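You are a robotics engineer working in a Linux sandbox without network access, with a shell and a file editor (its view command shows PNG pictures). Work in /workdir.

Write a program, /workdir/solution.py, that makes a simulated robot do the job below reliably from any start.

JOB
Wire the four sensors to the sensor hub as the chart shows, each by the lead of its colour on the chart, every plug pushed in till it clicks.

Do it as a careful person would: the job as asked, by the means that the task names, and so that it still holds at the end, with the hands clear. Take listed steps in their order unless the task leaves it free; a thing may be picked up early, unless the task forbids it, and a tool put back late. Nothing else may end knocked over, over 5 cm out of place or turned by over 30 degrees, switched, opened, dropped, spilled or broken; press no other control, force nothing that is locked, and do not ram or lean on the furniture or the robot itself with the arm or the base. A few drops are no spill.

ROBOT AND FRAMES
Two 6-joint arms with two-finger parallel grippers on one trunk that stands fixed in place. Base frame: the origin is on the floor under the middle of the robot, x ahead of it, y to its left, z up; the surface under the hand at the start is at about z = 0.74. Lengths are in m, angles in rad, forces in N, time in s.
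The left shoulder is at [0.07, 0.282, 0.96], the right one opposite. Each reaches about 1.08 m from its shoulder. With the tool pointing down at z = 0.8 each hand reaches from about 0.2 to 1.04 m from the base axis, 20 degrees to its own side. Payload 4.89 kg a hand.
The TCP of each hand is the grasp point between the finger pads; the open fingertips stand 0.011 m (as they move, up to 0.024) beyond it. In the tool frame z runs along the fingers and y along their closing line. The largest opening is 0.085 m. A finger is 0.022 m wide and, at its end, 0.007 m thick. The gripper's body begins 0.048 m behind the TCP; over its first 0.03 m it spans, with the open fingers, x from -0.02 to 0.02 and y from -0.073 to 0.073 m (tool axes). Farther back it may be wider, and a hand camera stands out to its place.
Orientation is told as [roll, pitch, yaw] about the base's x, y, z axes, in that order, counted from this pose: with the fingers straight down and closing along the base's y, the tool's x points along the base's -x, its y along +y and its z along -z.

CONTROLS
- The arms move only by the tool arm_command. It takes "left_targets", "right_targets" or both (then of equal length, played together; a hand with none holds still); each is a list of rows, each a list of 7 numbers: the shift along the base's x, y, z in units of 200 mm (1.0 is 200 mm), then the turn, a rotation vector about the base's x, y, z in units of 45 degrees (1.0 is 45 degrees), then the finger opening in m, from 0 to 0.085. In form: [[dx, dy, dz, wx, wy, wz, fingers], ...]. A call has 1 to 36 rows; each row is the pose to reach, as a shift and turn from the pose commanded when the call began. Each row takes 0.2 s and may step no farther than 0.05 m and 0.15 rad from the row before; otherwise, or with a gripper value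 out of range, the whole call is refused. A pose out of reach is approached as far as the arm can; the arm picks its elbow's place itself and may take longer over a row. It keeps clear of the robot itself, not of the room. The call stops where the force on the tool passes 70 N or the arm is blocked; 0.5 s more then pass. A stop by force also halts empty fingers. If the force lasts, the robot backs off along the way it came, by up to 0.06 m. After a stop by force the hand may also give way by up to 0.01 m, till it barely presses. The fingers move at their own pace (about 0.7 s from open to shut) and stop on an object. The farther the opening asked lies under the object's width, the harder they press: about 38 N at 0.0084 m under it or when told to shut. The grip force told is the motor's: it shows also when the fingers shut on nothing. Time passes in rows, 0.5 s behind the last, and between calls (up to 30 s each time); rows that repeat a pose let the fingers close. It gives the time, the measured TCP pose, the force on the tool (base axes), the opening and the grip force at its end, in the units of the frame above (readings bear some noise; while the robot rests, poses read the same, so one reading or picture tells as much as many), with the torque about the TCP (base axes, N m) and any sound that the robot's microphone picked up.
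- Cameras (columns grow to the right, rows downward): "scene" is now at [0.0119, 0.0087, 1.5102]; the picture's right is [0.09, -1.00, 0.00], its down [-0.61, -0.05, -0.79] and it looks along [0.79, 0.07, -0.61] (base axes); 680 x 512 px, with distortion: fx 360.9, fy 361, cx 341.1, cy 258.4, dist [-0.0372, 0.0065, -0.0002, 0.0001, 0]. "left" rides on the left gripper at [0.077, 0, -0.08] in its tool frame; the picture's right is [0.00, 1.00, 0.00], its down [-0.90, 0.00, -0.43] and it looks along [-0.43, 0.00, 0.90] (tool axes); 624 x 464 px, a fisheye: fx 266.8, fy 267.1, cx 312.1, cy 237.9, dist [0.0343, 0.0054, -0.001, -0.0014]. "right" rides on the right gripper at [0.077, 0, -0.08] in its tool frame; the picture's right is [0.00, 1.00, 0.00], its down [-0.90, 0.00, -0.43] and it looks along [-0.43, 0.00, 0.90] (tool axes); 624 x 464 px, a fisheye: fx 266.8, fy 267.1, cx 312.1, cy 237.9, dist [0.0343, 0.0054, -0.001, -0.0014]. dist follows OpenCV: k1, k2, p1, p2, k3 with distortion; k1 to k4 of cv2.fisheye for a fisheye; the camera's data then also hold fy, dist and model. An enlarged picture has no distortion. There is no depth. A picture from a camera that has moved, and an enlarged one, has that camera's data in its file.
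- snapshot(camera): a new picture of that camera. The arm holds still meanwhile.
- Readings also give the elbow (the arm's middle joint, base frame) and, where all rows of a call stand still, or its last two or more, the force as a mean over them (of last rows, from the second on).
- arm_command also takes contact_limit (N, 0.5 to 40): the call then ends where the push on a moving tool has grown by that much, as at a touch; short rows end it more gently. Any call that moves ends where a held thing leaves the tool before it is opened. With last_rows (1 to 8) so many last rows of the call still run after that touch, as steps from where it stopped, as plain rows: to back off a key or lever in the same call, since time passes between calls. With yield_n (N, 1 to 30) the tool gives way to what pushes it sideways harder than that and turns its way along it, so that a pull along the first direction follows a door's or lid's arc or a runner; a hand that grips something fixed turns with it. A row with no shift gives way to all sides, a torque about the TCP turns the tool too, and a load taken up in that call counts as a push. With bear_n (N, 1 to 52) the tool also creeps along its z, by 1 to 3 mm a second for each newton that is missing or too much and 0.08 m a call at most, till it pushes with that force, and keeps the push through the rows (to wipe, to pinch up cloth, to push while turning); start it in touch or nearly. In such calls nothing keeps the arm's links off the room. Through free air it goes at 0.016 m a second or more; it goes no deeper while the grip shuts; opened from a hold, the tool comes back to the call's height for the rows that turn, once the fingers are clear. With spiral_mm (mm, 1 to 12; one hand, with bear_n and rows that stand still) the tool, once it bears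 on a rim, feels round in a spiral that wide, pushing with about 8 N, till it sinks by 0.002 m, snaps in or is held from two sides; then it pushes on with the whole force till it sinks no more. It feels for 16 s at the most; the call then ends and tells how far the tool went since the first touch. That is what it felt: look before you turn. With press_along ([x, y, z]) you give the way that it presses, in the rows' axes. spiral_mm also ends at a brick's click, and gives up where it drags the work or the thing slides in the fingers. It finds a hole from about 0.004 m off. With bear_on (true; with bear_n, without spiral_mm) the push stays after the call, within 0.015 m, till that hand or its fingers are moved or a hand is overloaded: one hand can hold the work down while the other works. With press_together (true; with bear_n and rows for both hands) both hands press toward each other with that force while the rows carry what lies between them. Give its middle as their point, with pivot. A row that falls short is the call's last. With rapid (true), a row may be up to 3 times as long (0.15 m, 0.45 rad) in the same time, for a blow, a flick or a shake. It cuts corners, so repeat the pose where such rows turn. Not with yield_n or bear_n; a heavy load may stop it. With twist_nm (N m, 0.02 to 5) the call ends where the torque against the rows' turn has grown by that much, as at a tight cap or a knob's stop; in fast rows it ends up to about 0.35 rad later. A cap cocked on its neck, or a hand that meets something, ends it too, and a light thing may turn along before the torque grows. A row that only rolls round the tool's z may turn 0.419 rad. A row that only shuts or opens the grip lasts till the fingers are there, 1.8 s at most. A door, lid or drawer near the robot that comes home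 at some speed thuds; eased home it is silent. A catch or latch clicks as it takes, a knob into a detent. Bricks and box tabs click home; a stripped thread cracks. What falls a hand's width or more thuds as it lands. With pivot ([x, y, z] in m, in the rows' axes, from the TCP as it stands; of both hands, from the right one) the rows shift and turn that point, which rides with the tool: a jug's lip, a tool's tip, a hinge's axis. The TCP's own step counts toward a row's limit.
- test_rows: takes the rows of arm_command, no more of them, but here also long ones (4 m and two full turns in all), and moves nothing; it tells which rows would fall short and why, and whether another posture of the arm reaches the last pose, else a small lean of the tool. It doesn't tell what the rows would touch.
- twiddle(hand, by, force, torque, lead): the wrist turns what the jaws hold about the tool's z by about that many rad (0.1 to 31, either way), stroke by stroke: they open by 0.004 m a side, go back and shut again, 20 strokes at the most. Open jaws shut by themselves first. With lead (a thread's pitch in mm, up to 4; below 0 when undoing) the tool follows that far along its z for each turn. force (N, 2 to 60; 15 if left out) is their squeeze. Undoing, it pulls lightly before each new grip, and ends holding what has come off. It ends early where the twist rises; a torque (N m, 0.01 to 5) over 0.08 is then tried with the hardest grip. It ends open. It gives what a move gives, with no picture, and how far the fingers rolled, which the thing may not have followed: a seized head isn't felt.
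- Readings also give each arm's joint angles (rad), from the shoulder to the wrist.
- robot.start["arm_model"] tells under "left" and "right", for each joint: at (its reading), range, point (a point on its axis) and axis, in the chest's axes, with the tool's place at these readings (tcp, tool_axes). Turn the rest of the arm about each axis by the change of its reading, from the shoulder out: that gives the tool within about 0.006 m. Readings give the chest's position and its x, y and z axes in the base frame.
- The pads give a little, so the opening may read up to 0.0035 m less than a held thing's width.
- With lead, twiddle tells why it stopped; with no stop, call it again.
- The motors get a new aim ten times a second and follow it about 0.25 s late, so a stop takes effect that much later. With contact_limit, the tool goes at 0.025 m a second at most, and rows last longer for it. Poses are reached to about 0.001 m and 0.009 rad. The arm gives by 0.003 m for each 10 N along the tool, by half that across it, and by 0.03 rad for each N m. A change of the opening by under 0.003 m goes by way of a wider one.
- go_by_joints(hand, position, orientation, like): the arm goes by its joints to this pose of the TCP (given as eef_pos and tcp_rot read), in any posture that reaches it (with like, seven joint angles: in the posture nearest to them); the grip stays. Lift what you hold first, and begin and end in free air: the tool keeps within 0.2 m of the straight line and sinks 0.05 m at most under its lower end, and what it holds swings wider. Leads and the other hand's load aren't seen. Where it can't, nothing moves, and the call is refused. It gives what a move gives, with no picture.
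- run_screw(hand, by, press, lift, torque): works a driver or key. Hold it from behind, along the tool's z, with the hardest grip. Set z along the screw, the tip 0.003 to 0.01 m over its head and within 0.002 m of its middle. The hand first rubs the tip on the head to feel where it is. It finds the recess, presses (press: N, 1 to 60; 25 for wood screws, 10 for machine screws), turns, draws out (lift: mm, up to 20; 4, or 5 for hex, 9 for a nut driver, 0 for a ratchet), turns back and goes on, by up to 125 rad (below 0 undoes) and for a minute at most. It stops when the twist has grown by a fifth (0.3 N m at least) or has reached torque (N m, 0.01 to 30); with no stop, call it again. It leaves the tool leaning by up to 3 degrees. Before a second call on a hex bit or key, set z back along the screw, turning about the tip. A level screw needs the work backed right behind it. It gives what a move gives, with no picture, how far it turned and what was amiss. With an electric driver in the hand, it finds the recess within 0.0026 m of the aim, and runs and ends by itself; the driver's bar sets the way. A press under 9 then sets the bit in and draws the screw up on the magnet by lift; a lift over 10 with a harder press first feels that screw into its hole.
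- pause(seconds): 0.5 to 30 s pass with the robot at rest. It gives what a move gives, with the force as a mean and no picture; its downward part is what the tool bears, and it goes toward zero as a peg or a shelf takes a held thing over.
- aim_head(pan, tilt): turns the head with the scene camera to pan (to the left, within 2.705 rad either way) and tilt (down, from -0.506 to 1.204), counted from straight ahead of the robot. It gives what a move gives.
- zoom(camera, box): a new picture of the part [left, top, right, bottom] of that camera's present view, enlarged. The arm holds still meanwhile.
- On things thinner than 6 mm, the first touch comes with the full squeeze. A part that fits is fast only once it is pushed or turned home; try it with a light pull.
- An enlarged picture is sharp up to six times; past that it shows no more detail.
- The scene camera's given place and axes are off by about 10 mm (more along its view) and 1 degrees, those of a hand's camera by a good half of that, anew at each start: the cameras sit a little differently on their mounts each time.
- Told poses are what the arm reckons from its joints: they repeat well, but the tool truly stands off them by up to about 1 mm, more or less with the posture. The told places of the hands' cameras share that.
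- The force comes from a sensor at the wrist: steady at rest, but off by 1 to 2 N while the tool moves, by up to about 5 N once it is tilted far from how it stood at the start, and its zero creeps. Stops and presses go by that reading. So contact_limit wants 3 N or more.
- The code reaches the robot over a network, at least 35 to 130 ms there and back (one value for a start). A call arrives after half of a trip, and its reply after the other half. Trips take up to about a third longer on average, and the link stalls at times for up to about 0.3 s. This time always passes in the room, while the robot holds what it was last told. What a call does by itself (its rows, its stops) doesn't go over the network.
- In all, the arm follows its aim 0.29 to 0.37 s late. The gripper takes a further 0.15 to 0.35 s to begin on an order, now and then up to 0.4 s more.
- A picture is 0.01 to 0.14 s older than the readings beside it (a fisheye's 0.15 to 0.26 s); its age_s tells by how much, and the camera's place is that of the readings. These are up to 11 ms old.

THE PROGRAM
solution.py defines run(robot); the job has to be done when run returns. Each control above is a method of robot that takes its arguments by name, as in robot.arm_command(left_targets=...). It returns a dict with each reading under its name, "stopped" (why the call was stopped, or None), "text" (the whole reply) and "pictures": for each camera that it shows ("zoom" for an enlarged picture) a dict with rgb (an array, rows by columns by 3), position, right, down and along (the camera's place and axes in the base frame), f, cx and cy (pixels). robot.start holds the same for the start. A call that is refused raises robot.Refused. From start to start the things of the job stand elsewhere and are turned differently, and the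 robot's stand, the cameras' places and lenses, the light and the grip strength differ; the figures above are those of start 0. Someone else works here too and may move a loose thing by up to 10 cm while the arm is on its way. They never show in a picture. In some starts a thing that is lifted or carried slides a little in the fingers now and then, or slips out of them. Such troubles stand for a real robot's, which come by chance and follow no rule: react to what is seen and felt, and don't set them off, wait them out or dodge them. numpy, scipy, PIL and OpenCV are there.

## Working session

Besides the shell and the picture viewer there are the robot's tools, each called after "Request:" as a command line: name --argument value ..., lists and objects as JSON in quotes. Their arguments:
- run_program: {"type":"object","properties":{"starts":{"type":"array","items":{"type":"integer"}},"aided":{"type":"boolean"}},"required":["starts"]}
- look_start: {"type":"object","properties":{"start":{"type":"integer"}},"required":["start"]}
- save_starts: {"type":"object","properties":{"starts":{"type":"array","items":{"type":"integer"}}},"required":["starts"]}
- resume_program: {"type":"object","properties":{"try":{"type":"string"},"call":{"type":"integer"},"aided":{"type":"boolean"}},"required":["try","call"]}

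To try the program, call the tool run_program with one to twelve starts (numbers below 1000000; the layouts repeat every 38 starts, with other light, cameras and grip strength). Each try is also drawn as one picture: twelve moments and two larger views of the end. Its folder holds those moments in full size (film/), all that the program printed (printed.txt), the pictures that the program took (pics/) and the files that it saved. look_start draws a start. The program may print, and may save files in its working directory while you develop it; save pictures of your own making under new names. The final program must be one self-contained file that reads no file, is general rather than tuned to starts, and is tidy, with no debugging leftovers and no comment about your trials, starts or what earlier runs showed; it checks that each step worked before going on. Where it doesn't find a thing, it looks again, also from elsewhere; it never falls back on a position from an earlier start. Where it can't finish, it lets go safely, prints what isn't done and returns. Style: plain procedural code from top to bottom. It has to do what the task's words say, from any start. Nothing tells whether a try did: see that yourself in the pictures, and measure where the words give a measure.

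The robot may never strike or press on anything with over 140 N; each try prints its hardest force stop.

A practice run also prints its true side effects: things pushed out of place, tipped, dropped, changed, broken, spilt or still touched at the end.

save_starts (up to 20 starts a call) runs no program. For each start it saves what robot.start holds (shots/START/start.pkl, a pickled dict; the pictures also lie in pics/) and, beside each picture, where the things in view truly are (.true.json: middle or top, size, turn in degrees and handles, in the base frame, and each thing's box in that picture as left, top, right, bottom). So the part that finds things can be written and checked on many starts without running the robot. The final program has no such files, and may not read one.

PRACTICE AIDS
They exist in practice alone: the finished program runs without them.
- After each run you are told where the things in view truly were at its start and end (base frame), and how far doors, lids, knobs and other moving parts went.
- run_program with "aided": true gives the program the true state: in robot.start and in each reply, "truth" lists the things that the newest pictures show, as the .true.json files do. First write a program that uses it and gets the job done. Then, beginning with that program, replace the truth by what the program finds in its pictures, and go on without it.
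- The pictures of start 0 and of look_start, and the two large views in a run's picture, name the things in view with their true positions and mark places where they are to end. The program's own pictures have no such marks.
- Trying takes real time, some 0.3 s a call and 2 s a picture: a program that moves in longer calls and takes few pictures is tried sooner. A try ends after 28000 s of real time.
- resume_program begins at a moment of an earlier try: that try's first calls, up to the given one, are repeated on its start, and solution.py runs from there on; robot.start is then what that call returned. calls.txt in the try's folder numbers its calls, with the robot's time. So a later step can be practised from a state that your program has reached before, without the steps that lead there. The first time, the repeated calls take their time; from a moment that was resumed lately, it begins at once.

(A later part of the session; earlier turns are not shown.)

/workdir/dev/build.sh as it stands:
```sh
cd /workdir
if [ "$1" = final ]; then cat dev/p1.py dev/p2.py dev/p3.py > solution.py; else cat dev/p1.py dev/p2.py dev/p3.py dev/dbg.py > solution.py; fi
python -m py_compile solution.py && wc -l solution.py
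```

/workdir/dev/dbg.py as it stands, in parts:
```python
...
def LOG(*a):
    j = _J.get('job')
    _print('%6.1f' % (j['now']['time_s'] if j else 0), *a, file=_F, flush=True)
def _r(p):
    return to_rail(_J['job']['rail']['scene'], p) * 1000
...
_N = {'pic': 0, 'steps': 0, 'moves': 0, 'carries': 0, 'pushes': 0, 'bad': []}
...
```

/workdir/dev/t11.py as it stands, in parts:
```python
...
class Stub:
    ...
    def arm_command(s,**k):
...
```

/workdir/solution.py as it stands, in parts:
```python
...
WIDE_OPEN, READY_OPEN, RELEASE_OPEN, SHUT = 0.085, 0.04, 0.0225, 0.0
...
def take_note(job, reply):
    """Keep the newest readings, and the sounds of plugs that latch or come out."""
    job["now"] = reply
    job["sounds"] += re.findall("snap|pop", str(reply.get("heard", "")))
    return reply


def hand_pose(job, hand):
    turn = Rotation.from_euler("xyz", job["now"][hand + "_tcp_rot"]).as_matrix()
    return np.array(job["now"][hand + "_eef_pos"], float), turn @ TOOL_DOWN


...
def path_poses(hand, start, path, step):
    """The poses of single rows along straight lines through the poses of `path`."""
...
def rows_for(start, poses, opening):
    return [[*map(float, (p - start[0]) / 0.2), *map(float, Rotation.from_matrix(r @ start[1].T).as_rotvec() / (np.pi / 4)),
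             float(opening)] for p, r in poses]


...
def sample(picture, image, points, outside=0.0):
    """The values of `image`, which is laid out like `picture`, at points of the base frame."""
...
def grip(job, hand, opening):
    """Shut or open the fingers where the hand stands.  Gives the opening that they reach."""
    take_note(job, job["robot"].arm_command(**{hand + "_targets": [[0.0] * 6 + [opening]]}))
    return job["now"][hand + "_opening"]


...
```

Request:
run_program --starts '[2000,2001,2002,2003,2004,2005,2006,2007,2008,2009,2010,2011]'

```text
start 2000: the program ran to its end; ended at 645 s after 278 calls; force stops 0; side effects: none; picture: runs/036_start2000/film.png
truly, at the start (base frame, m): yellow lead middle [0.706, -0.425, 0.743]; yellow plug middle [0.661, -0.275, 0.748], turned 7.0 degrees; yellow plug middle [0.735, -0.283, 0.748], turned 178.0 degrees; green lead middle [0.628, -0.006, 0.733]; green plug middle [0.675, -0.153, 0.748], turned -151.0 degrees; green plug middle [0.708, -0.118, 0.748], turned -151.0 degrees; red lead middle [0.739, -0.312, 0.744]; red plug middle [0.766, -0.159, 0.748], turned -18.0 degrees; red plug middle [0.804, -0.188, 0.748], turned -17.0 degrees; blue lead middle [0.785, 0.148, 0.743]; blue plug middle [0.76, -0.006, 0.748], turned 179.0 degrees; blue plug middle [0.806, 0.009, 0.748], turned -1.0 degrees
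truly, at the end (base frame, m): yellow lead middle [0.726, 0.062, 0.765]; yellow plug middle [0.85, 0.21, 0.793], turned -125.0 degrees; yellow plug middle [0.85, -0.082, 0.793], turned 103.0 degrees; green lead middle [0.738, -0.033, 0.771]; green plug middle [0.849, 0.095, 0.794], turned -17.0 degrees; green plug middle [0.849, -0.154, 0.794], turned 53.0 degrees; red lead middle [0.741, -0.167, 0.771]; red plug middle [0.85, -0.295, 0.793], turned 154.0 degrees; red plug middle [0.85, -0.046, 0.794], turned 126.0 degrees; blue lead middle [0.715, -0.295, 0.765]; blue plug middle [0.849, -0.41, 0.794], turned -75.0 degrees; blue plug middle [0.849, -0.19, 0.794], turned 56.0 degrees

start 2001: the program ran to its end; ended at 608 s after 263 calls; force stops 0; side effects: none; picture: runs/036_start2001/film.png
truly, at the start (base frame, m): yellow lead middle [0.601, -0.211, 0.742]; yellow plug middle [0.644, -0.061, 0.748], turned -25.0 degrees; yellow plug middle [0.679, -0.095, 0.748], turned -25.0 degrees; green lead middle [0.71, 0.345, 0.743]; green plug middle [0.634, 0.209, 0.748], turned 159.0 degrees; green plug middle [0.683, 0.207, 0.748], turned 158.0 degrees; red lead middle [0.776, -0.123, 0.743]; red plug middle [0.738, 0.014, 0.748], turned -153.0 degrees; red plug middle [0.786, 0.022, 0.748], turned 28.0 degrees; blue lead middle [0.771, 0.233, 0.746]; blue plug middle [0.722, 0.096, 0.748], turned 152.0 degrees; blue plug middle [0.771, 0.089, 0.748], turned -27.0 degrees
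truly, at the end (base frame, m): yellow lead middle [0.677, 0.21, 0.765]; yellow plug middle [0.799, 0.36, 0.794], turned -104.0 degrees; yellow plug middle [0.799, 0.068, 0.793], turned -106.0 degrees; green lead middle [0.689, 0.117, 0.771]; green plug middle [0.799, 0.245, 0.794], turned -63.0 degrees; green plug middle [0.8, -0.004, 0.793], turned 70.0 degrees; red lead middle [0.692, -0.018, 0.772]; red plug middle [0.8, -0.145, 0.793], turned 111.0 degrees; red plug middle [0.8, 0.104, 0.794], turned -167.0 degrees; blue lead middle [0.665, -0.16, 0.765]; blue plug middle [0.8, -0.26, 0.793], turned -26.0 degrees; blue plug middle [0.799, -0.04, 0.793], turned 50.0 degrees

start 2002: the program ran to its end; ended at 666 s after 288 calls; force stops 0; side effects: none; picture: runs/036_start2002/film.png
truly, at the start (base frame, m): yellow lead middle [0.603, -0.344, 0.704]; yellow plug middle [0.649, -0.204, 0.748], turned -27.0 degrees; yellow plug middle [0.68, -0.248, 0.748], turned -36.0 degrees; green lead middle [0.654, 0.171, 0.742]; green plug middle [0.699, 0.022, 0.748], turned -154.0 degrees; green plug middle [0.733, 0.056, 0.748], turned -154.0 degrees; red lead middle [0.737, -0.315, 0.743]; red plug middle [0.781, -0.166, 0.748], turned -23.0 degrees; red plug middle [0.816, -0.2, 0.748], turned -23.0 degrees; blue lead middle [0.822, 0.093, 0.743]; blue plug middle [0.769, -0.031, 0.748], turned 132.0 degrees; blue plug middle [0.793, -0.046, 0.748], turned -46.0 degrees
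truly, at the end (base frame, m): yellow lead middle [0.726, 0.06, 0.765]; yellow plug middle [0.849, 0.209, 0.794], turned -113.0 degrees; yellow plug middle [0.85, -0.082, 0.793], turned 94.0 degrees; green lead middle [0.739, -0.036, 0.771]; green plug middle [0.849, 0.095, 0.794], turned -63.0 degrees; green plug middle [0.849, -0.154, 0.794], turned -3.0 degrees; red lead middle [0.741, -0.168, 0.77]; red plug middle [0.849, -0.295, 0.793], turned -122.0 degrees; red plug middle [0.849, -0.046, 0.794], turned 114.0 degrees; blue lead middle [0.718, -0.319, 0.765]; blue plug middle [0.849, -0.41, 0.793], turned -3.0 degrees; blue plug middle [0.849, -0.19, 0.794], turned 81.0 degrees

start 2003: the program ran to its end; ended at 616 s after 281 calls; force stops 0; side effects: none; picture: runs/036_start2003/film.png
truly, at the start (base frame, m): yellow lead middle [0.632, -0.344, 0.743]; yellow plug middle [0.626, -0.189, 0.748], turned 149.0 degrees; yellow plug middle [0.67, -0.21, 0.748], turned -6.0 degrees; green lead middle [0.567, 0.177, 0.723]; green plug middle [0.62, 0.034, 0.748], turned -148.0 degrees; green plug middle [0.651, 0.074, 0.748], turned -145.0 degrees; red lead middle [0.692, -0.231, 0.743]; red plug middle [0.694, -0.074, 0.748], turned 145.0 degrees; red plug middle [0.724, -0.112, 0.748], turned -32.0 degrees; blue lead middle [0.717, 0.152, 0.743]; blue plug middle [0.746, -0.001, 0.748], turned -161.0 degrees; blue plug middle [0.784, 0.029, 0.748], turned 19.0 degrees
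truly, at the end (base frame, m): yellow lead middle [0.676, 0.111, 0.765]; yellow plug middle [0.8, 0.259, 0.794], turned -110.0 degrees; yellow plug middle [0.799, -0.032, 0.794], turned 120.0 degrees; green lead middle [0.689, 0.017, 0.772]; green plug middle [0.799, 0.145, 0.794], turned -5.0 degrees; green plug middle [0.799, -0.104, 0.794], turned 45.0 degrees; red lead middle [0.692, -0.117, 0.771]; red plug middle [0.799, -0.245, 0.794], turned -126.0 degrees; red plug middle [0.799, 0.004, 0.794], turned 153.0 degrees; blue lead middle [0.665, -0.247, 0.765]; blue plug middle [0.799, -0.36, 0.794], turned -12.0 degrees; blue plug middle [0.799, -0.14, 0.794], turned 83.0 degrees

start 2004: the program ran to its end; ended at 585 s after 263 calls; force stops 0; side effects: none; picture: runs/036_start2004/film.png
truly, at the start (base frame, m): yellow lead middle [0.596, -0.198, 0.742]; yellow plug middle [0.624, -0.045, 0.748], turned -20.0 degrees; yellow plug middle [0.662, -0.075, 0.748], turned -20.0 degrees; green lead middle [0.672, 0.228, 0.744]; green plug middle [0.626, 0.077, 0.748], turned -7.0 degrees; green plug middle [0.687, 0.089, 0.748], turned -9.0 degrees; red lead middle [0.68, -0.283, 0.743]; red plug middle [0.742, -0.141, 0.748], turned -31.0 degrees; red plug middle [0.773, -0.179, 0.748], turned -31.0 degrees; blue lead middle [0.656, 0.199, 0.744]; blue plug middle [0.746, 0.064, 0.748], turned -141.0 degrees; blue plug middle [0.767, 0.124, 0.748], turned 25.0 degrees
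truly, at the end (base frame, m): yellow lead middle [0.677, 0.16, 0.764]; yellow plug middle [0.8, 0.31, 0.793], turned -92.0 degrees; yellow plug middle [0.8, 0.018, 0.793], turned -88.0 degrees; green lead middle [0.688, 0.066, 0.77]; green plug middle [0.8, 0.195, 0.793], turned -87.0 degrees; green plug middle [0.8, -0.054, 0.793], turned 59.0 degrees; red lead middle [0.689, -0.069, 0.772]; red plug middle [0.799, -0.195, 0.794], turned -124.0 degrees; red plug middle [0.8, 0.054, 0.794], turned 110.0 degrees; blue lead middle [0.665, -0.202, 0.768]; blue plug middle [0.799, -0.09, 0.794], turned -113.0 degrees; blue plug middle [0.799, -0.31, 0.794], turned 100.0 degrees

start 2005: the program ran to its end; ended at 609 s after 264 calls; force stops 0; side effects: none; picture: runs/036_start2005/film.png
truly, at the start (base frame, m): yellow lead middle [0.726, -0.393, 0.743]; yellow plug middle [0.668, -0.242, 0.748], turned -165.0 degrees; yellow plug middle [0.717, -0.261, 0.748], turned -166.0 degrees; green lead middle [0.699, 0.047, 0.743]; green plug middle [0.661, -0.104, 0.748], turned 174.0 degrees; green plug middle [0.709, -0.093, 0.748], turned 173.0 degrees; red lead middle [0.783, -0.399, 0.745]; red plug middle [0.79, -0.234, 0.748], turned 172.0 degrees; red plug middle [0.827, -0.281, 0.748], turned 178.0 degrees; blue lead middle [0.822, 0.024, 0.743]; blue plug middle [0.781, -0.117, 0.748], turned 158.0 degrees; blue plug middle [0.83, -0.12, 0.748], turned -21.0 degrees
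truly, at the end (base frame, m): yellow lead middle [0.726, 0.061, 0.765]; yellow plug middle [0.85, 0.209, 0.794], turned -110.0 degrees; yellow plug middle [0.85, -0.082, 0.793], turned 105.0 degrees; green lead middle [0.738, -0.034, 0.771]; green plug middle [0.849, 0.095, 0.794], turned -47.0 degrees; green plug middle [0.85, -0.154, 0.793], turned -22.0 degrees; red lead middle [0.719, -0.172, 0.767]; red plug middle [0.849, -0.046, 0.794], turned 98.0 degrees; red plug middle [0.849, -0.295, 0.793], turned -103.0 degrees; blue lead middle [0.715, -0.309, 0.766]; blue plug middle [0.849, -0.41, 0.794], turned 42.0 degrees; blue plug middle [0.849, -0.19, 0.794], turned 73.0 degrees

start 2006: the program ran to its end; ended at 631 s after 277 calls; force stops 0; side effects: none; picture: runs/036_start2006/film.png
truly, at the start (base frame, m): yellow lead middle [0.643, -0.213, 0.743]; yellow plug middle [0.62, -0.059, 0.748], turned 18.0 degrees; yellow plug middle [0.666, -0.075, 0.748], turned 0.0 degrees; green lead middle [0.587, 0.243, 0.74]; green plug middle [0.618, 0.09, 0.748], turned -160.0 degrees; green plug middle [0.655, 0.121, 0.748], turned -160.0 degrees; red lead middle [0.775, -0.282, 0.743]; red plug middle [0.738, -0.144, 0.748], turned -153.0 degrees; red plug middle [0.786, -0.137, 0.748], turned 27.0 degrees; blue lead middle [0.694, 0.159, 0.743]; blue plug middle [0.738, 0.01, 0.748], turned -155.0 degrees; blue plug middle [0.774, 0.044, 0.748], turned 25.0 degrees
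truly, at the end (base frame, m): yellow lead middle [0.676, 0.111, 0.764]; yellow plug middle [0.8, 0.259, 0.793], turned -107.0 degrees; yellow plug middle [0.799, -0.032, 0.794], turned -123.0 degrees; green lead middle [0.69, 0.014, 0.771]; green plug middle [0.799, 0.145, 0.794], turned -84.0 degrees; green plug middle [0.799, -0.104, 0.794], turned 24.0 degrees; red lead middle [0.692, -0.118, 0.771]; red plug middle [0.799, -0.245, 0.793], turned -124.0 degrees; red plug middle [0.8, 0.004, 0.793], turned 146.0 degrees; blue lead middle [0.665, -0.246, 0.765]; blue plug middle [0.799, -0.36, 0.793], turned 34.0 degrees; blue plug middle [0.799, -0.14, 0.793], turned 84.0 degrees

start 2007: the program ran to its end; ended at 597 s after 267 calls; force stops 0; side effects: none; picture: runs/036_start2007/film.png
truly, at the start (base frame, m): yellow lead middle [0.677, -0.183, 0.743]; yellow plug middle [0.617, -0.04, 0.748], turned 26.0 degrees; yellow plug middle [0.665, -0.044, 0.748], turned 15.0 degrees; green lead middle [0.645, 0.236, 0.743]; green plug middle [0.617, 0.082, 0.748], turned 177.0 degrees; green plug middle [0.663, 0.097, 0.748], turned -180.0 degrees; red lead middle [0.762, -0.182, 0.746]; red plug middle [0.714, -0.036, 0.748], turned 14.0 degrees; red plug middle [0.762, -0.041, 0.748], turned 14.0 degrees; blue lead middle [0.683, 0.312, 0.744]; blue plug middle [0.722, 0.164, 0.748], turned 18.0 degrees; blue plug middle [0.758, 0.192, 0.748], turned 23.0 degrees
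truly, at the end (base frame, m): yellow lead middle [0.676, 0.212, 0.765]; yellow plug middle [0.8, 0.36, 0.794], turned -140.0 degrees; yellow plug middle [0.8, 0.068, 0.793], turned 89.0 degrees; green lead middle [0.689, 0.116, 0.771]; green plug middle [0.8, 0.245, 0.794], turned -50.0 degrees; green plug middle [0.799, -0.004, 0.794], turned 58.0 degrees; red lead middle [0.694, -0.018, 0.772]; red plug middle [0.799, -0.145, 0.794], turned 110.0 degrees; red plug middle [0.8, 0.104, 0.793], turned 95.0 degrees; blue lead middle [0.665, -0.146, 0.765]; blue plug middle [0.799, -0.26, 0.793], turned 38.0 degrees; blue plug middle [0.8, -0.04, 0.793], turned 40.0 degrees

start 2008: the program ran to its end; ended at 608 s after 264 calls; force stops 0; side effects: none; picture: runs/036_start2008/film.png
truly, at the start (base frame, m): yellow lead middle [0.663, -0.122, 0.743]; yellow plug middle [0.665, 0.042, 0.748], turned 178.0 degrees; yellow plug middle [0.712, -0.003, 0.748], turned 176.0 degrees; green lead middle [0.729, 0.326, 0.745]; green plug middle [0.703, 0.172, 0.748], turned 178.0 degrees; green plug middle [0.75, 0.188, 0.748], turned -171.0 degrees; red lead middle [0.768, -0.227, 0.743]; red plug middle [0.783, -0.078, 0.748], turned -15.0 degrees; red plug middle [0.8, -0.089, 0.748], turned -6.0 degrees; blue lead middle [0.771, 0.273, 0.743]; blue plug middle [0.784, 0.118, 0.748], turned -168.0 degrees; blue plug middle [0.825, 0.144, 0.748], turned 13.0 degrees
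truly, at the end (base frame, m): yellow lead middle [0.726, 0.212, 0.765]; yellow plug middle [0.85, 0.36, 0.794], turned -135.0 degrees; yellow plug middle [0.849, 0.068, 0.794], turned 105.0 degrees; green lead middle [0.738, 0.116, 0.773]; green plug middle [0.849, 0.245, 0.794], turned 11.0 degrees; green plug middle [0.849, -0.004, 0.794], turned 36.0 degrees; red lead middle [0.733, -0.019, 0.776]; red plug middle [0.85, -0.145, 0.793], turned -90.0 degrees; red plug middle [0.85, 0.104, 0.793], turned 95.0 degrees; blue lead middle [0.715, -0.146, 0.764]; blue plug middle [0.85, -0.26, 0.793], turned -72.0 degrees; blue plug middle [0.85, -0.04, 0.793], turned 84.0 degrees

start 2009: the program ran to its end; ended at 585 s after 267 calls; force stops 0; side effects: none; picture: runs/036_start2009/film.png
truly, at the start (base frame, m): yellow lead middle [0.629, -0.196, 0.745]; yellow plug middle [0.611, -0.047, 0.749], turned -3.0 degrees; yellow plug middle [0.655, -0.061, 0.748], turned 166.0 degrees; green lead middle [0.667, 0.29, 0.743]; green plug middle [0.636, 0.137, 0.748], turned 177.0 degrees; green plug middle [0.683, 0.15, 0.748], turned 177.0 degrees; red lead middle [0.72, -0.187, 0.743]; red plug middle [0.753, -0.034, 0.748], turned 145.0 degrees; red plug middle [0.785, -0.066, 0.748], turned -17.0 degrees; blue lead middle [0.708, 0.172, 0.743]; blue plug middle [0.695, 0.015, 0.748], turned -154.0 degrees; blue plug middle [0.729, 0.05, 0.748], turned 26.0 degrees
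truly, at the end (base frame, m): yellow lead middle [0.677, 0.167, 0.768]; yellow plug middle [0.799, 0.018, 0.793], turned -89.0 degrees; yellow plug middle [0.8, 0.31, 0.793], turned 80.0 degrees; green lead middle [0.684, 0.067, 0.774]; green plug middle [0.8, 0.195, 0.793], turned -89.0 degrees; green plug middle [0.799, -0.054, 0.794], turned 2.0 degrees; red lead middle [0.69, -0.066, 0.772]; red plug middle [0.799, -0.195, 0.794], turned -167.0 degrees; red plug middle [0.8, 0.054, 0.793], turned -172.0 degrees; blue lead middle [0.671, -0.174, 0.765]; blue plug middle [0.799, -0.31, 0.794], turned -17.0 degrees; blue plug middle [0.799, -0.09, 0.794], turned 73.0 degrees

start 2010: the program ran to its end; ended at 624 s after 279 calls; force stops 0; side effects: none; picture: runs/036_start2010/film.png
truly, at the start (base frame, m): yellow lead middle [0.575, -0.341, 0.731]; yellow plug middle [0.623, -0.194, 0.748], turned -30.0 degrees; yellow plug middle [0.655, -0.23, 0.748], turned -29.0 degrees; green lead middle [0.703, 0.226, 0.743]; green plug middle [0.643, 0.082, 0.748], turned 165.0 degrees; green plug middle [0.691, 0.086, 0.748], turned 163.0 degrees; red lead middle [0.743, -0.36, 0.743]; red plug middle [0.734, -0.205, 0.748], turned -4.0 degrees; red plug middle [0.778, -0.225, 0.748], turned -4.0 degrees; blue lead middle [0.686, 0.13, 0.746]; blue plug middle [0.737, -0.016, 0.748], turned -152.0 degrees; blue plug middle [0.771, 0.02, 0.748], turned 28.0 degrees
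truly, at the end (base frame, m): yellow lead middle [0.676, 0.062, 0.765]; yellow plug middle [0.8, 0.209, 0.794], turned -114.0 degrees; yellow plug middle [0.8, -0.082, 0.793], turned 97.0 degrees; green lead middle [0.689, -0.032, 0.772]; green plug middle [0.799, 0.095, 0.794], turned -41.0 degrees; green plug middle [0.799, -0.154, 0.794], turned 68.0 degrees; red lead middle [0.691, -0.167, 0.771]; red plug middle [0.799, -0.295, 0.794], turned -134.0 degrees; red plug middle [0.8, -0.046, 0.793], turned 97.0 degrees; blue lead middle [0.664, -0.298, 0.767]; blue plug middle [0.799, -0.41, 0.793], turned -57.0 degrees; blue plug middle [0.8, -0.19, 0.793], turned 82.0 degrees

start 2011: the program ran to its end; ended at 594 s after 264 calls; force stops 0; side effects: none; picture: runs/036_start2011/film.png
truly, at the start (base frame, m): yellow lead middle [0.654, -0.21, 0.743]; yellow plug middle [0.623, -0.057, 0.748], turned 22.0 degrees; yellow plug middle [0.67, -0.071, 0.748], turned 3.0 degrees; green lead middle [0.696, 0.197, 0.743]; green plug middle [0.624, 0.059, 0.748], turned 160.0 degrees; green plug middle [0.673, 0.058, 0.748], turned 159.0 degrees; red lead middle [0.746, -0.295, 0.743]; red plug middle [0.739, -0.139, 0.748], turned -4.0 degrees; red plug middle [0.783, -0.16, 0.748], turned -5.0 degrees; blue lead middle [0.765, 0.217, 0.747]; blue plug middle [0.721, 0.071, 0.748], turned 166.0 degrees; blue plug middle [0.77, 0.075, 0.748], turned -14.0 degrees
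truly, at the end (base frame, m): yellow lead middle [0.676, 0.161, 0.765]; yellow plug middle [0.8, 0.309, 0.794], turned -110.0 degrees; yellow plug middle [0.8, 0.018, 0.793], turned 92.0 degrees; green lead middle [0.689, 0.067, 0.772]; green plug middle [0.799, 0.195, 0.794], turned -52.0 degrees; green plug middle [0.799, -0.054, 0.794], turned 36.0 degrees; red lead middle [0.69, -0.067, 0.771]; red plug middle [0.799, -0.195, 0.793], turned -129.0 degrees; red plug middle [0.8, 0.054, 0.794], turned 103.0 degrees; blue lead middle [0.664, -0.202, 0.766]; blue plug middle [0.799, -0.31, 0.794], turned 59.0 degrees; blue plug middle [0.8, -0.09, 0.793], turned 86.0 degrees
```

```bash
cd /workdir && cp solution.py old/solution_036_final.py && wc -c runs/036_start20*/printed.txt | tail -13; cat runs/036_start2003/printed.txt | head
```

```text
0 runs/036_start2000/printed.txt
0 runs/036_start2001/printed.txt
0 runs/036_start2002/printed.txt
0 runs/036_start2003/printed.txt
0 runs/036_start2004/printed.txt
0 runs/036_start2005/printed.txt
0 runs/036_start2006/printed.txt
0 runs/036_start2007/printed.txt
0 runs/036_start2008/printed.txt
0 runs/036_start2009/printed.txt
0 runs/036_start2010/printed.txt
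0 runs/036_start2011/printed.txt
0 total
```

View /workdir/runs/036_start2002/film.png

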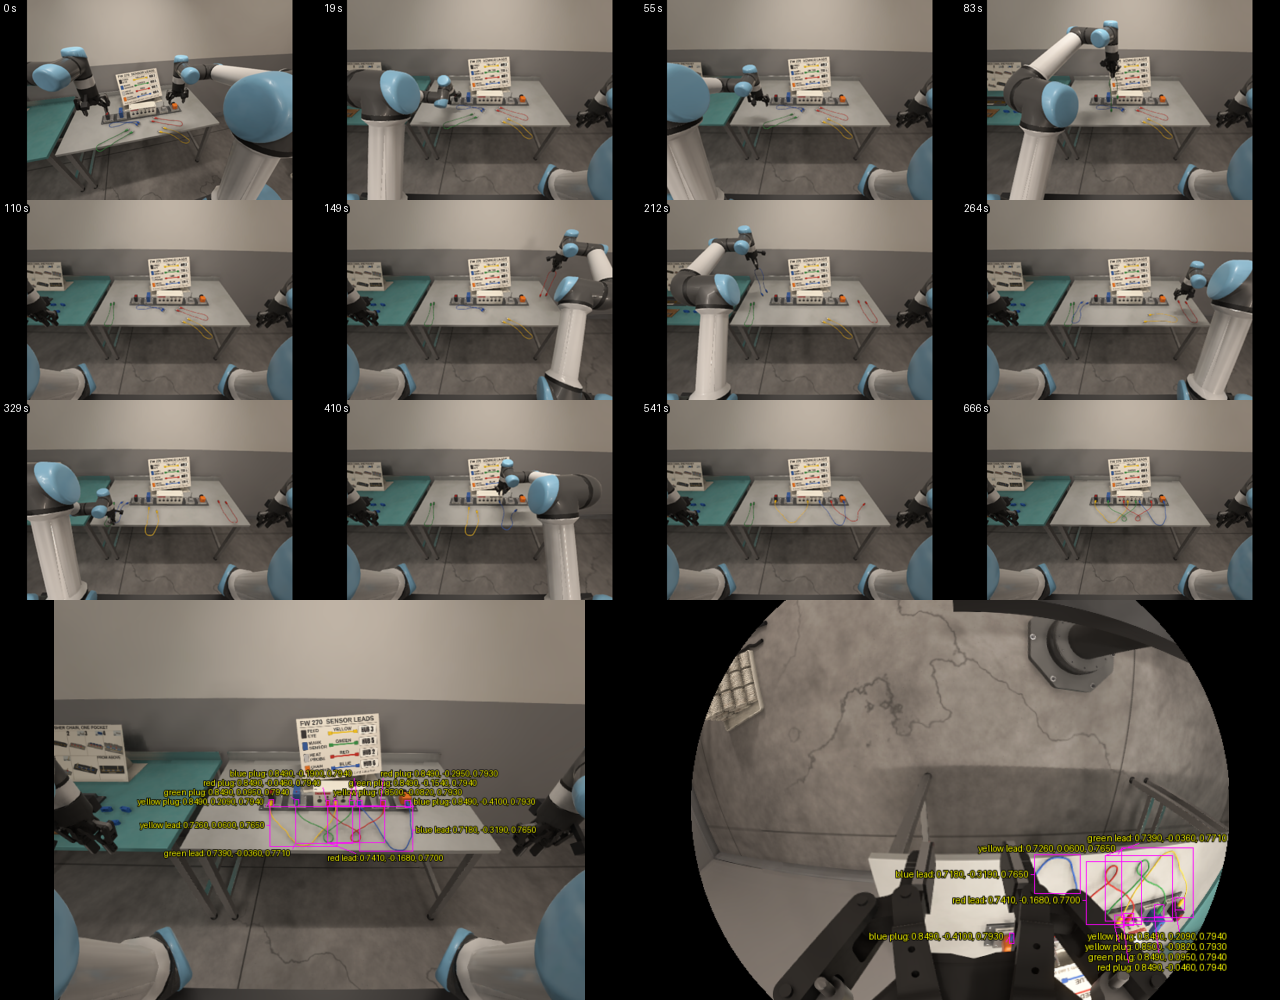

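```bash
cd /workdir && cat > dev/inj.py <<'E'


# ======================= fault injection, development only
import random
_I = {'phase': None, 'plugs': 0, 'carries': 0, 'rng': None}
_MODE = 'plug'
_move0, _plug0, _follow0 = move, plug_in, follow
def _rng(job):
    if _I['rng'] is None:
        _I['rng'] = random.Random(int(job['robot'].start['pictures']['scene']['rgb'].sum()))
        r = _I['rng']
        _I['plugset'] = set(r.sample(range(1, 10), 3)) if 'plug' in _MODE else set()
        _I['carryset'] = set(r.sample(range(1, 6), 1)) if 'lead' in _MODE else set()
    return _I['rng']
def _drop(job, hand, path, share, step, width):
    start = hand_pose(job, hand)
    poses = path_poses(hand, start, list(path), step)
    k = max(1, int(len(poses) * share))
    for first in range(0, k, 27):
        part = poses[first:min(k, first + 27)]
        take_note(job, job['robot'].arm_command(**{hand + '_targets': rows_for(start, part, SHUT)})); start = part[-1]
    LOG(' INJECT drop at', _r(hand_pose(job, hand)[0])); _N['bad'].append('INJ@%.0f' % job['now']['time_s'])
    grip(job, hand, width); take_note(job, job['robot'].pause(seconds=0.5)); grip(job, hand, SHUT)
    return poses[k - 1:]
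def move(job, hand, path, opening, step=0.045, **k):
    if _I['phase'] is not None:
        _I['phase'] -= 1
        if _I['phase'] < 0:
            _I['phase'] = None
            path = _drop(job, hand, path, _rng(job).uniform(0.15, 1.0), step, 0.035)[-1:]
    return _move0(job, hand, path, opening, step=step, **k)
def plug_in(job, hand, plug, socket):
    r = _rng(job); _I['plugs'] += 1
    _I['phase'] = r.choice([0, 0, 0, 1]) if _I['plugs'] in _I['plugset'] else None
    try: return _plug0(job, hand, plug, socket)
    finally: _I['phase'] = None
def follow(job, hand, stages):
    r = _rng(job)
    if len(stages) == 2:
        _I['carries'] += 1
        _I['stage'] = r.choice([0, 1, 2, 2]) if _I['carries'] in _I['carryset'] else None
        _I['phase'] = _I['stage']
    return _follow0(job, hand, stages)
E
sh dev/build.sh && cat dev/inj.py >> solution.py && python -m py_compile solution.py
```

```text
1513 solution.py
```

Request:
run_program --starts '[3000,3001,3002,3003,3004,3005,3006,3007]'

```text
start 3000: the program ran to its end; ended at 1133 s after 554 calls; force stops 0; side effects: none; picture: runs/037_start3000/film.png
truly, at the start (base frame, m): yellow lead middle [0.63, -0.266, 0.743]; yellow plug middle [0.604, -0.112, 0.748], turned 20.0 degrees; yellow plug middle [0.651, -0.128, 0.748], turned 1.0 degrees; green lead middle [0.656, 0.125, 0.743]; green plug middle [0.614, -0.025, 0.748], turned 172.0 degrees; green plug middle [0.661, -0.015, 0.748], turned 172.0 degrees; red lead middle [0.77, -0.264, 0.743]; red plug middle [0.741, -0.127, 0.748], turned -156.0 degrees; red plug middle [0.766, -0.116, 0.748], turned 18.0 degrees; blue lead middle [0.763, 0.28, 0.743]; blue plug middle [0.742, 0.126, 0.748], turned -180.0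 degrees; blue plug middle [0.788, 0.142, 0.748], turned 0.0 degrees
truly, at the end (base frame, m): yellow lead middle [0.676, 0.161, 0.765]; yellow plug middle [0.8, 0.309, 0.793], turned -106.0 degrees; yellow plug middle [0.799, 0.018, 0.794], turned 102.0 degrees; green lead middle [0.689, 0.068, 0.772]; green plug middle [0.799, 0.195, 0.794], turned -19.0 degrees; green plug middle [0.799, -0.054, 0.794], turned 69.0 degrees; red lead middle [0.618, -0.157, 0.684]; red plug middle [0.799, -0.195, 0.792], turned -81.0 degrees; red plug middle [0.573, -0.137, 0.46], turned 122.0 degrees; blue lead middle [0.613, -0.26, 0.678]; blue plug middle [0.799, -0.31, 0.792], turned -101.0 degrees; blue plug middle [0.57, -0.235, 0.446], turned 156.0 degrees
seated 6 steps 31 carries 18 moves 14 pushes 7 t 1132 INJ@366 thud@367 slip@371 INJ@509 slip@517 INJ@573 thud@574 slip@578 pop@603 search1 draw carry@638 thud@641 search1 draw carry@668 search1 draw carry@699 thud@702 search0 draw carry@743 thud@747 search1 draw carry@774 search0 draw carry@818 thud@822 search1 search1 draw carry@860 search1 draw carry@892 search1 draw carry@924 search1 draw carry@957 search1 draw carry@989 search1 draw carry@1021 search1 draw carry@1054 search1

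start 3001: the program ran to its end; ended at 675 s after 318 calls; force stops 0; side effects: none; picture: runs/037_start3001/film.png
truly, at the start (base frame, m): yellow lead middle [0.686, -0.151, 0.744]; yellow plug middle [0.63, -0.006, 0.748], turned -167.0 degrees; yellow plug middle [0.679, -0.012, 0.748], turned -167.0 degrees; green lead middle [0.695, 0.23, 0.744]; green plug middle [0.619, 0.091, 0.748], turned 160.0 degrees; green plug middle [0.667, 0.095, 0.748], turned 160.0 degrees; red lead middle [0.721, -0.304, 0.743]; red plug middle [0.745, -0.151, 0.748], turned -90.0 degrees; red plug middle [0.784, -0.179, 0.748], turned -15.0 degrees; blue lead middle [0.747, 0.268, 0.744]; blue plug middle [0.753, 0.107, 0.748], turned 10.0 degrees; blue plug middle [0.795, 0.143, 0.748], turned -179.0 degrees
truly, at the end (base frame, m): yellow lead middle [0.677, 0.167, 0.768]; yellow plug middle [0.8, 0.018, 0.793], turned -89.0 degrees; yellow plug middle [0.799, 0.309, 0.794], turned 84.0 degrees; green lead middle [0.689, 0.067, 0.772]; green plug middle [0.799, 0.195, 0.794], turned 7.0 degrees; green plug middle [0.8, -0.054, 0.793], turned 81.0 degrees; red lead middle [0.691, -0.066, 0.771]; red plug middle [0.799, -0.195, 0.794], turned -103.0 degrees; red plug middle [0.8, 0.054, 0.793], turned 94.0 degrees; blue lead middle [0.665, -0.197, 0.765]; blue plug middle [0.799, -0.31, 0.793], turned -39.0 degrees; blue plug middle [0.799, -0.09, 0.794], turned 78.0 degrees
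seated 8 steps 18 carries 5 moves 0 pushes 8 t 675 INJ@361 thud@363 slip@366 INJ@445 thud@446 slip@451 INJ@473 thud@474 slip@478

start 3002: the program ran to its end; ended at 689 s after 315 calls; force stops 0; side effects: none; picture: runs/037_start3002/film.png
truly, at the start (base frame, m): yellow lead middle [0.647, -0.268, 0.743]; yellow plug middle [0.61, -0.117, 0.748], turned 24.0 degrees; yellow plug middle [0.658, -0.129, 0.748], turned 6.0 degrees; green lead middle [0.638, 0.184, 0.743]; green plug middle [0.621, 0.03, 0.748], turned 179.0 degrees; green plug middle [0.667, 0.046, 0.748], turned 3.0 degrees; red lead middle [0.739, -0.173, 0.743]; red plug middle [0.671, -0.033, 0.748], turned 19.0 degrees; red plug middle [0.72, -0.034, 0.748], turned 19.0 degrees; blue lead middle [0.7, 0.28, 0.743]; blue plug middle [0.725, 0.126, 0.748], turned -166.0 degrees; blue plug middle [0.763, 0.155, 0.748], turned 18.0 degrees
truly, at the end (base frame, m): yellow lead middle [0.676, 0.161, 0.765]; yellow plug middle [0.8, 0.31, 0.794], turned -113.0 degrees; yellow plug middle [0.8, 0.018, 0.793], turned 165.0 degrees; green lead middle [0.689, 0.067, 0.771]; green plug middle [0.799, 0.195, 0.794], turned -68.0 degrees; green plug middle [0.799, -0.054, 0.794], turned 48.0 degrees; red lead middle [0.691, -0.067, 0.771]; red plug middle [0.799, -0.195, 0.793], turned -149.0 degrees; red plug middle [0.8, 0.054, 0.793], turned 102.0 degrees; blue lead middle [0.665, -0.194, 0.765]; blue plug middle [0.799, -0.31, 0.794], turned -82.0 degrees; blue plug middle [0.799, -0.09, 0.794], turned 58.0 degrees
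seated 8 steps 17 carries 5 moves 0 pushes 8 t 688 INJ@368 slip@373 INJ@482 thud@484 slip@488 INJ@608 thud@609 slip@615

start 3003: the program ran to its end; ended at 792 s after 362 calls; force stops 0; side effects: none; picture: runs/037_start3003/film.png
truly, at the start (base frame, m): yellow lead middle [0.625, -0.046, 0.728]; yellow plug middle [0.651, 0.105, 0.748], turned -22.0 degrees; yellow plug middle [0.691, 0.072, 0.748], turned -22.0 degrees; green lead middle [0.664, 0.422, 0.743]; green plug middle [0.688, 0.268, 0.748], turned -163.0 degrees; green plug middle [0.727, 0.297, 0.748], turned -164.0 degrees; red lead middle [0.811, -0.133, 0.743]; red plug middle [0.777, 0.019, 0.748], turned 5.0 degrees; red plug middle [0.824, 0.007, 0.748], turned 5.0 degrees; blue lead middle [0.763, 0.334, 0.743]; blue plug middle [0.751, 0.179, 0.748], turned -176.0 degrees; blue plug middle [0.796, 0.198, 0.748], turned 4.0 degrees
truly, at the end (base frame, m): yellow lead middle [0.726, 0.261, 0.765]; yellow plug middle [0.85, 0.41, 0.793], turned -102.0 degrees; yellow plug middle [0.85, 0.118, 0.793], turned 166.0 degrees; green lead middle [0.745, 0.171, 0.775]; green plug middle [0.85, 0.046, 0.794], turned -67.0 degrees; green plug middle [0.849, 0.294, 0.793], turned -89.0 degrees; red lead middle [0.741, 0.033, 0.771]; red plug middle [0.849, -0.095, 0.793], turned -116.0 degrees; red plug middle [0.85, 0.154, 0.793], turned 93.0 degrees; blue lead middle [0.715, -0.096, 0.765]; blue plug middle [0.849, -0.21, 0.793], turned 28.0 degrees; blue plug middle [0.849, 0.01, 0.794], turned 71.0 degrees
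seated 8 steps 20 carries 7 moves 3 pushes 8 t 791 draw carry@251 INJ@459 thud@460 slip@465 INJ@618 thud@620 slip@624 INJ@649 thud@650 slip@657 search1 draw carry@732

start 3004: the program ran to its end; ended at 720 s after 326 calls; force stops 0; side effects: none; picture: runs/037_start3004/film.png
truly, at the start (base frame, m): yellow lead middle [0.679, -0.224, 0.743]; yellow plug middle [0.699, -0.069, 0.748], turned 3.0 degrees; yellow plug middle [0.739, -0.097, 0.748], turned -16.0 degrees; green lead middle [0.619, 0.206, 0.722]; green plug middle [0.654, 0.059, 0.748], turned -156.0 degrees; green plug middle [0.691, 0.095, 0.748], turned -151.0 degrees; red lead middle [0.806, -0.116, 0.743]; red plug middle [0.784, 0.035, 0.748], turned -175.0 degrees; red plug middle [0.831, 0.025, 0.748], turned 7.0 degrees; blue lead middle [0.827, 0.248, 0.743]; blue plug middle [0.789, 0.11, 0.748], turned 153.0 degrees; blue plug middle [0.837, 0.103, 0.748], turned -26.0 degrees
truly, at the end (base frame, m): yellow lead middle [0.726, 0.212, 0.765]; yellow plug middle [0.85, 0.36, 0.793], turned -118.0 degrees; yellow plug middle [0.849, 0.068, 0.794], turned 101.0 degrees; green lead middle [0.739, 0.117, 0.772]; green plug middle [0.849, 0.245, 0.794], turned -24.0 degrees; green plug middle [0.849, -0.004, 0.794], turned 67.0 degrees; red lead middle [0.741, -0.018, 0.77]; red plug middle [0.85, -0.145, 0.793], turned -103.0 degrees; red plug middle [0.849, 0.104, 0.794], turned 104.0 degrees; blue lead middle [0.717, -0.166, 0.766]; blue plug middle [0.849, -0.26, 0.794], turned -25.0 degrees; blue plug middle [0.849, -0.04, 0.794], turned 77.0 degrees
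seated 8 steps 17 carries 6 moves 1 pushes 8 t 719 draw carry@70 INJ@396 thud@398 slip@402 INJ@453 slip@458 INJ@600 thud@602 slip@609

start 3005: the program ran to its end; ended at 788 s after 382 calls; force stops 0; side effects: none; picture: runs/037_start3005/film.png
truly, at the start (base frame, m): yellow lead middle [0.641, -0.153, 0.744]; yellow plug middle [0.621, 0.001, 0.748], turned -20.0 degrees; yellow plug middle [0.671, -0.016, 0.748], turned -165.0 degrees; green lead middle [0.656, 0.297, 0.744]; green plug middle [0.615, 0.147, 0.748], turned 174.0 degrees; green plug middle [0.661, 0.156, 0.748], turned 176.0 degrees; red lead middle [0.638, -0.073, 0.743]; red plug middle [0.662, 0.081, 0.748], turned -10.0 degrees; red plug middle [0.701, 0.052, 0.748], turned 161.0 degrees; blue lead middle [0.695, 0.302, 0.745]; blue plug middle [0.747, 0.161, 0.748], turned 22.0 degrees; blue plug middle [0.784, 0.188, 0.748], turned 33.0 degrees
truly, at the end (base frame, m): yellow lead middle [0.676, 0.262, 0.764]; yellow plug middle [0.8, 0.409, 0.794], turned -116.0 degrees; yellow plug middle [0.799, 0.118, 0.793], turned 97.0 degrees; green lead middle [0.69, 0.167, 0.771]; green plug middle [0.8, 0.295, 0.794], turned -55.0 degrees; green plug middle [0.8, 0.046, 0.794], turned 71.0 degrees; red lead middle [0.703, 0.019, 0.779]; red plug middle [0.8, 0.154, 0.794], turned -97.0 degrees; red plug middle [0.797, -0.094, 0.793], turned 109.0 degrees; blue lead middle [0.669, -0.072, 0.764]; blue plug middle [0.799, -0.209, 0.793], turned -94.0 degrees; blue plug middle [0.799, 0.01, 0.793], turned -85.0 degrees
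seated 8 steps 22 carries 8 moves 4 pushes 8 t 788 INJ@360 thud@361 slip@364 INJ@415 thud@417 slip@421 INJ@528 thud@529 slip@534 search1 draw carry@600 search1 draw carry@636 draw carry@666

start 3006: the program ran to its end; ended at 673 s after 318 calls; force stops 0; side effects: none; picture: runs/037_start3006/film.png
truly, at the start (base frame, m): yellow lead middle [0.697, -0.326, 0.743]; yellow plug middle [0.673, -0.171, 0.748], turned -175.0 degrees; yellow plug middle [0.709, -0.19, 0.748], turned 3.0 degrees; green lead middle [0.716, 0.119, 0.744]; green plug middle [0.659, -0.015, 0.748], turned 177.0 degrees; green plug middle [0.709, -0.03, 0.748], turned 171.0 degrees; red lead middle [0.766, -0.345, 0.744]; red plug middle [0.79, -0.192, 0.748], turned 162.0 degrees; red plug middle [0.828, -0.219, 0.748], turned 164.0 degrees; blue lead middle [0.747, 0.121, 0.745]; blue plug middle [0.764, -0.031, 0.748], turned -167.0 degrees; blue plug middle [0.801, -0.01, 0.748], turned -167.0 degrees
truly, at the end (base frame, m): yellow lead middle [0.726, 0.061, 0.765]; yellow plug middle [0.85, 0.21, 0.794], turned -108.0 degrees; yellow plug middle [0.849, -0.082, 0.794], turned 101.0 degrees; green lead middle [0.739, -0.033, 0.772]; green plug middle [0.849, 0.095, 0.794], turned 39.0 degrees; green plug middle [0.849, -0.154, 0.794], turned 65.0 degrees; red lead middle [0.741, -0.167, 0.771]; red plug middle [0.849, -0.295, 0.794], turned -149.0 degrees; red plug middle [0.849, -0.046, 0.794], turned 109.0 degrees; blue lead middle [0.715, -0.294, 0.765]; blue plug middle [0.849, -0.41, 0.794], turned -81.0 degrees; blue plug middle [0.849, -0.19, 0.794], turned 69.0 degrees
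seated 8 steps 18 carries 5 moves 0 pushes 8 t 673 INJ@361 slip@366 INJ@444 thud@445 slip@449 INJ@530 thud@531 slip@537

start 3007: the program ran to its end; ended at 779 s after 349 calls; force stops 0; side effects: none; picture: runs/037_start3007/film.png
truly, at the start (base frame, m): yellow lead middle [0.633, -0.205, 0.743]; yellow plug middle [0.61, -0.051, 0.748], turned 19.0 degrees; yellow plug middle [0.656, -0.067, 0.748], turned 1.0 degrees; green lead middle [0.627, 0.221, 0.743]; green plug middle [0.617, 0.066, 0.748], turned -176.0 degrees; green plug middle [0.662, 0.085, 0.748], turned -176.0 degrees; red lead middle [0.76, -0.144, 0.743]; red plug middle [0.702, -0.007, 0.748], turned -155.0 degrees; red plug middle [0.75, -0.001, 0.748], turned 27.0 degrees; blue lead middle [0.756, 0.224, 0.743]; blue plug middle [0.705, 0.081, 0.748], turned 162.0 degrees; blue plug middle [0.754, 0.081, 0.748], turned -18.0 degrees
truly, at the end (base frame, m): yellow lead middle [0.676, 0.16, 0.764]; yellow plug middle [0.8, 0.31, 0.793], turned -106.0 degrees; yellow plug middle [0.799, 0.018, 0.792], turned 55.0 degrees; green lead middle [0.687, 0.066, 0.774]; green plug middle [0.799, 0.195, 0.794], turned -72.0 degrees; green plug middle [0.799, -0.054, 0.794], turned 34.0 degrees; red lead middle [0.685, -0.07, 0.777]; red plug middle [0.799, -0.195, 0.793], turned -108.0 degrees; red plug middle [0.799, 0.054, 0.794], turned -91.0 degrees; blue lead middle [0.665, -0.204, 0.764]; blue plug middle [0.8, -0.31, 0.793], turned 56.0 degrees; blue plug middle [0.8, -0.09, 0.793], turned 85.0 degrees
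seated 8 steps 17 carries 5 moves 1 pushes 12 t 779 INJ@368 thud@370 slip@373 INJ@482 slip@488 INJ@577 slip@583 push@616 stop@641 push@641 push@648 stop@666 push@666 fail@668
```

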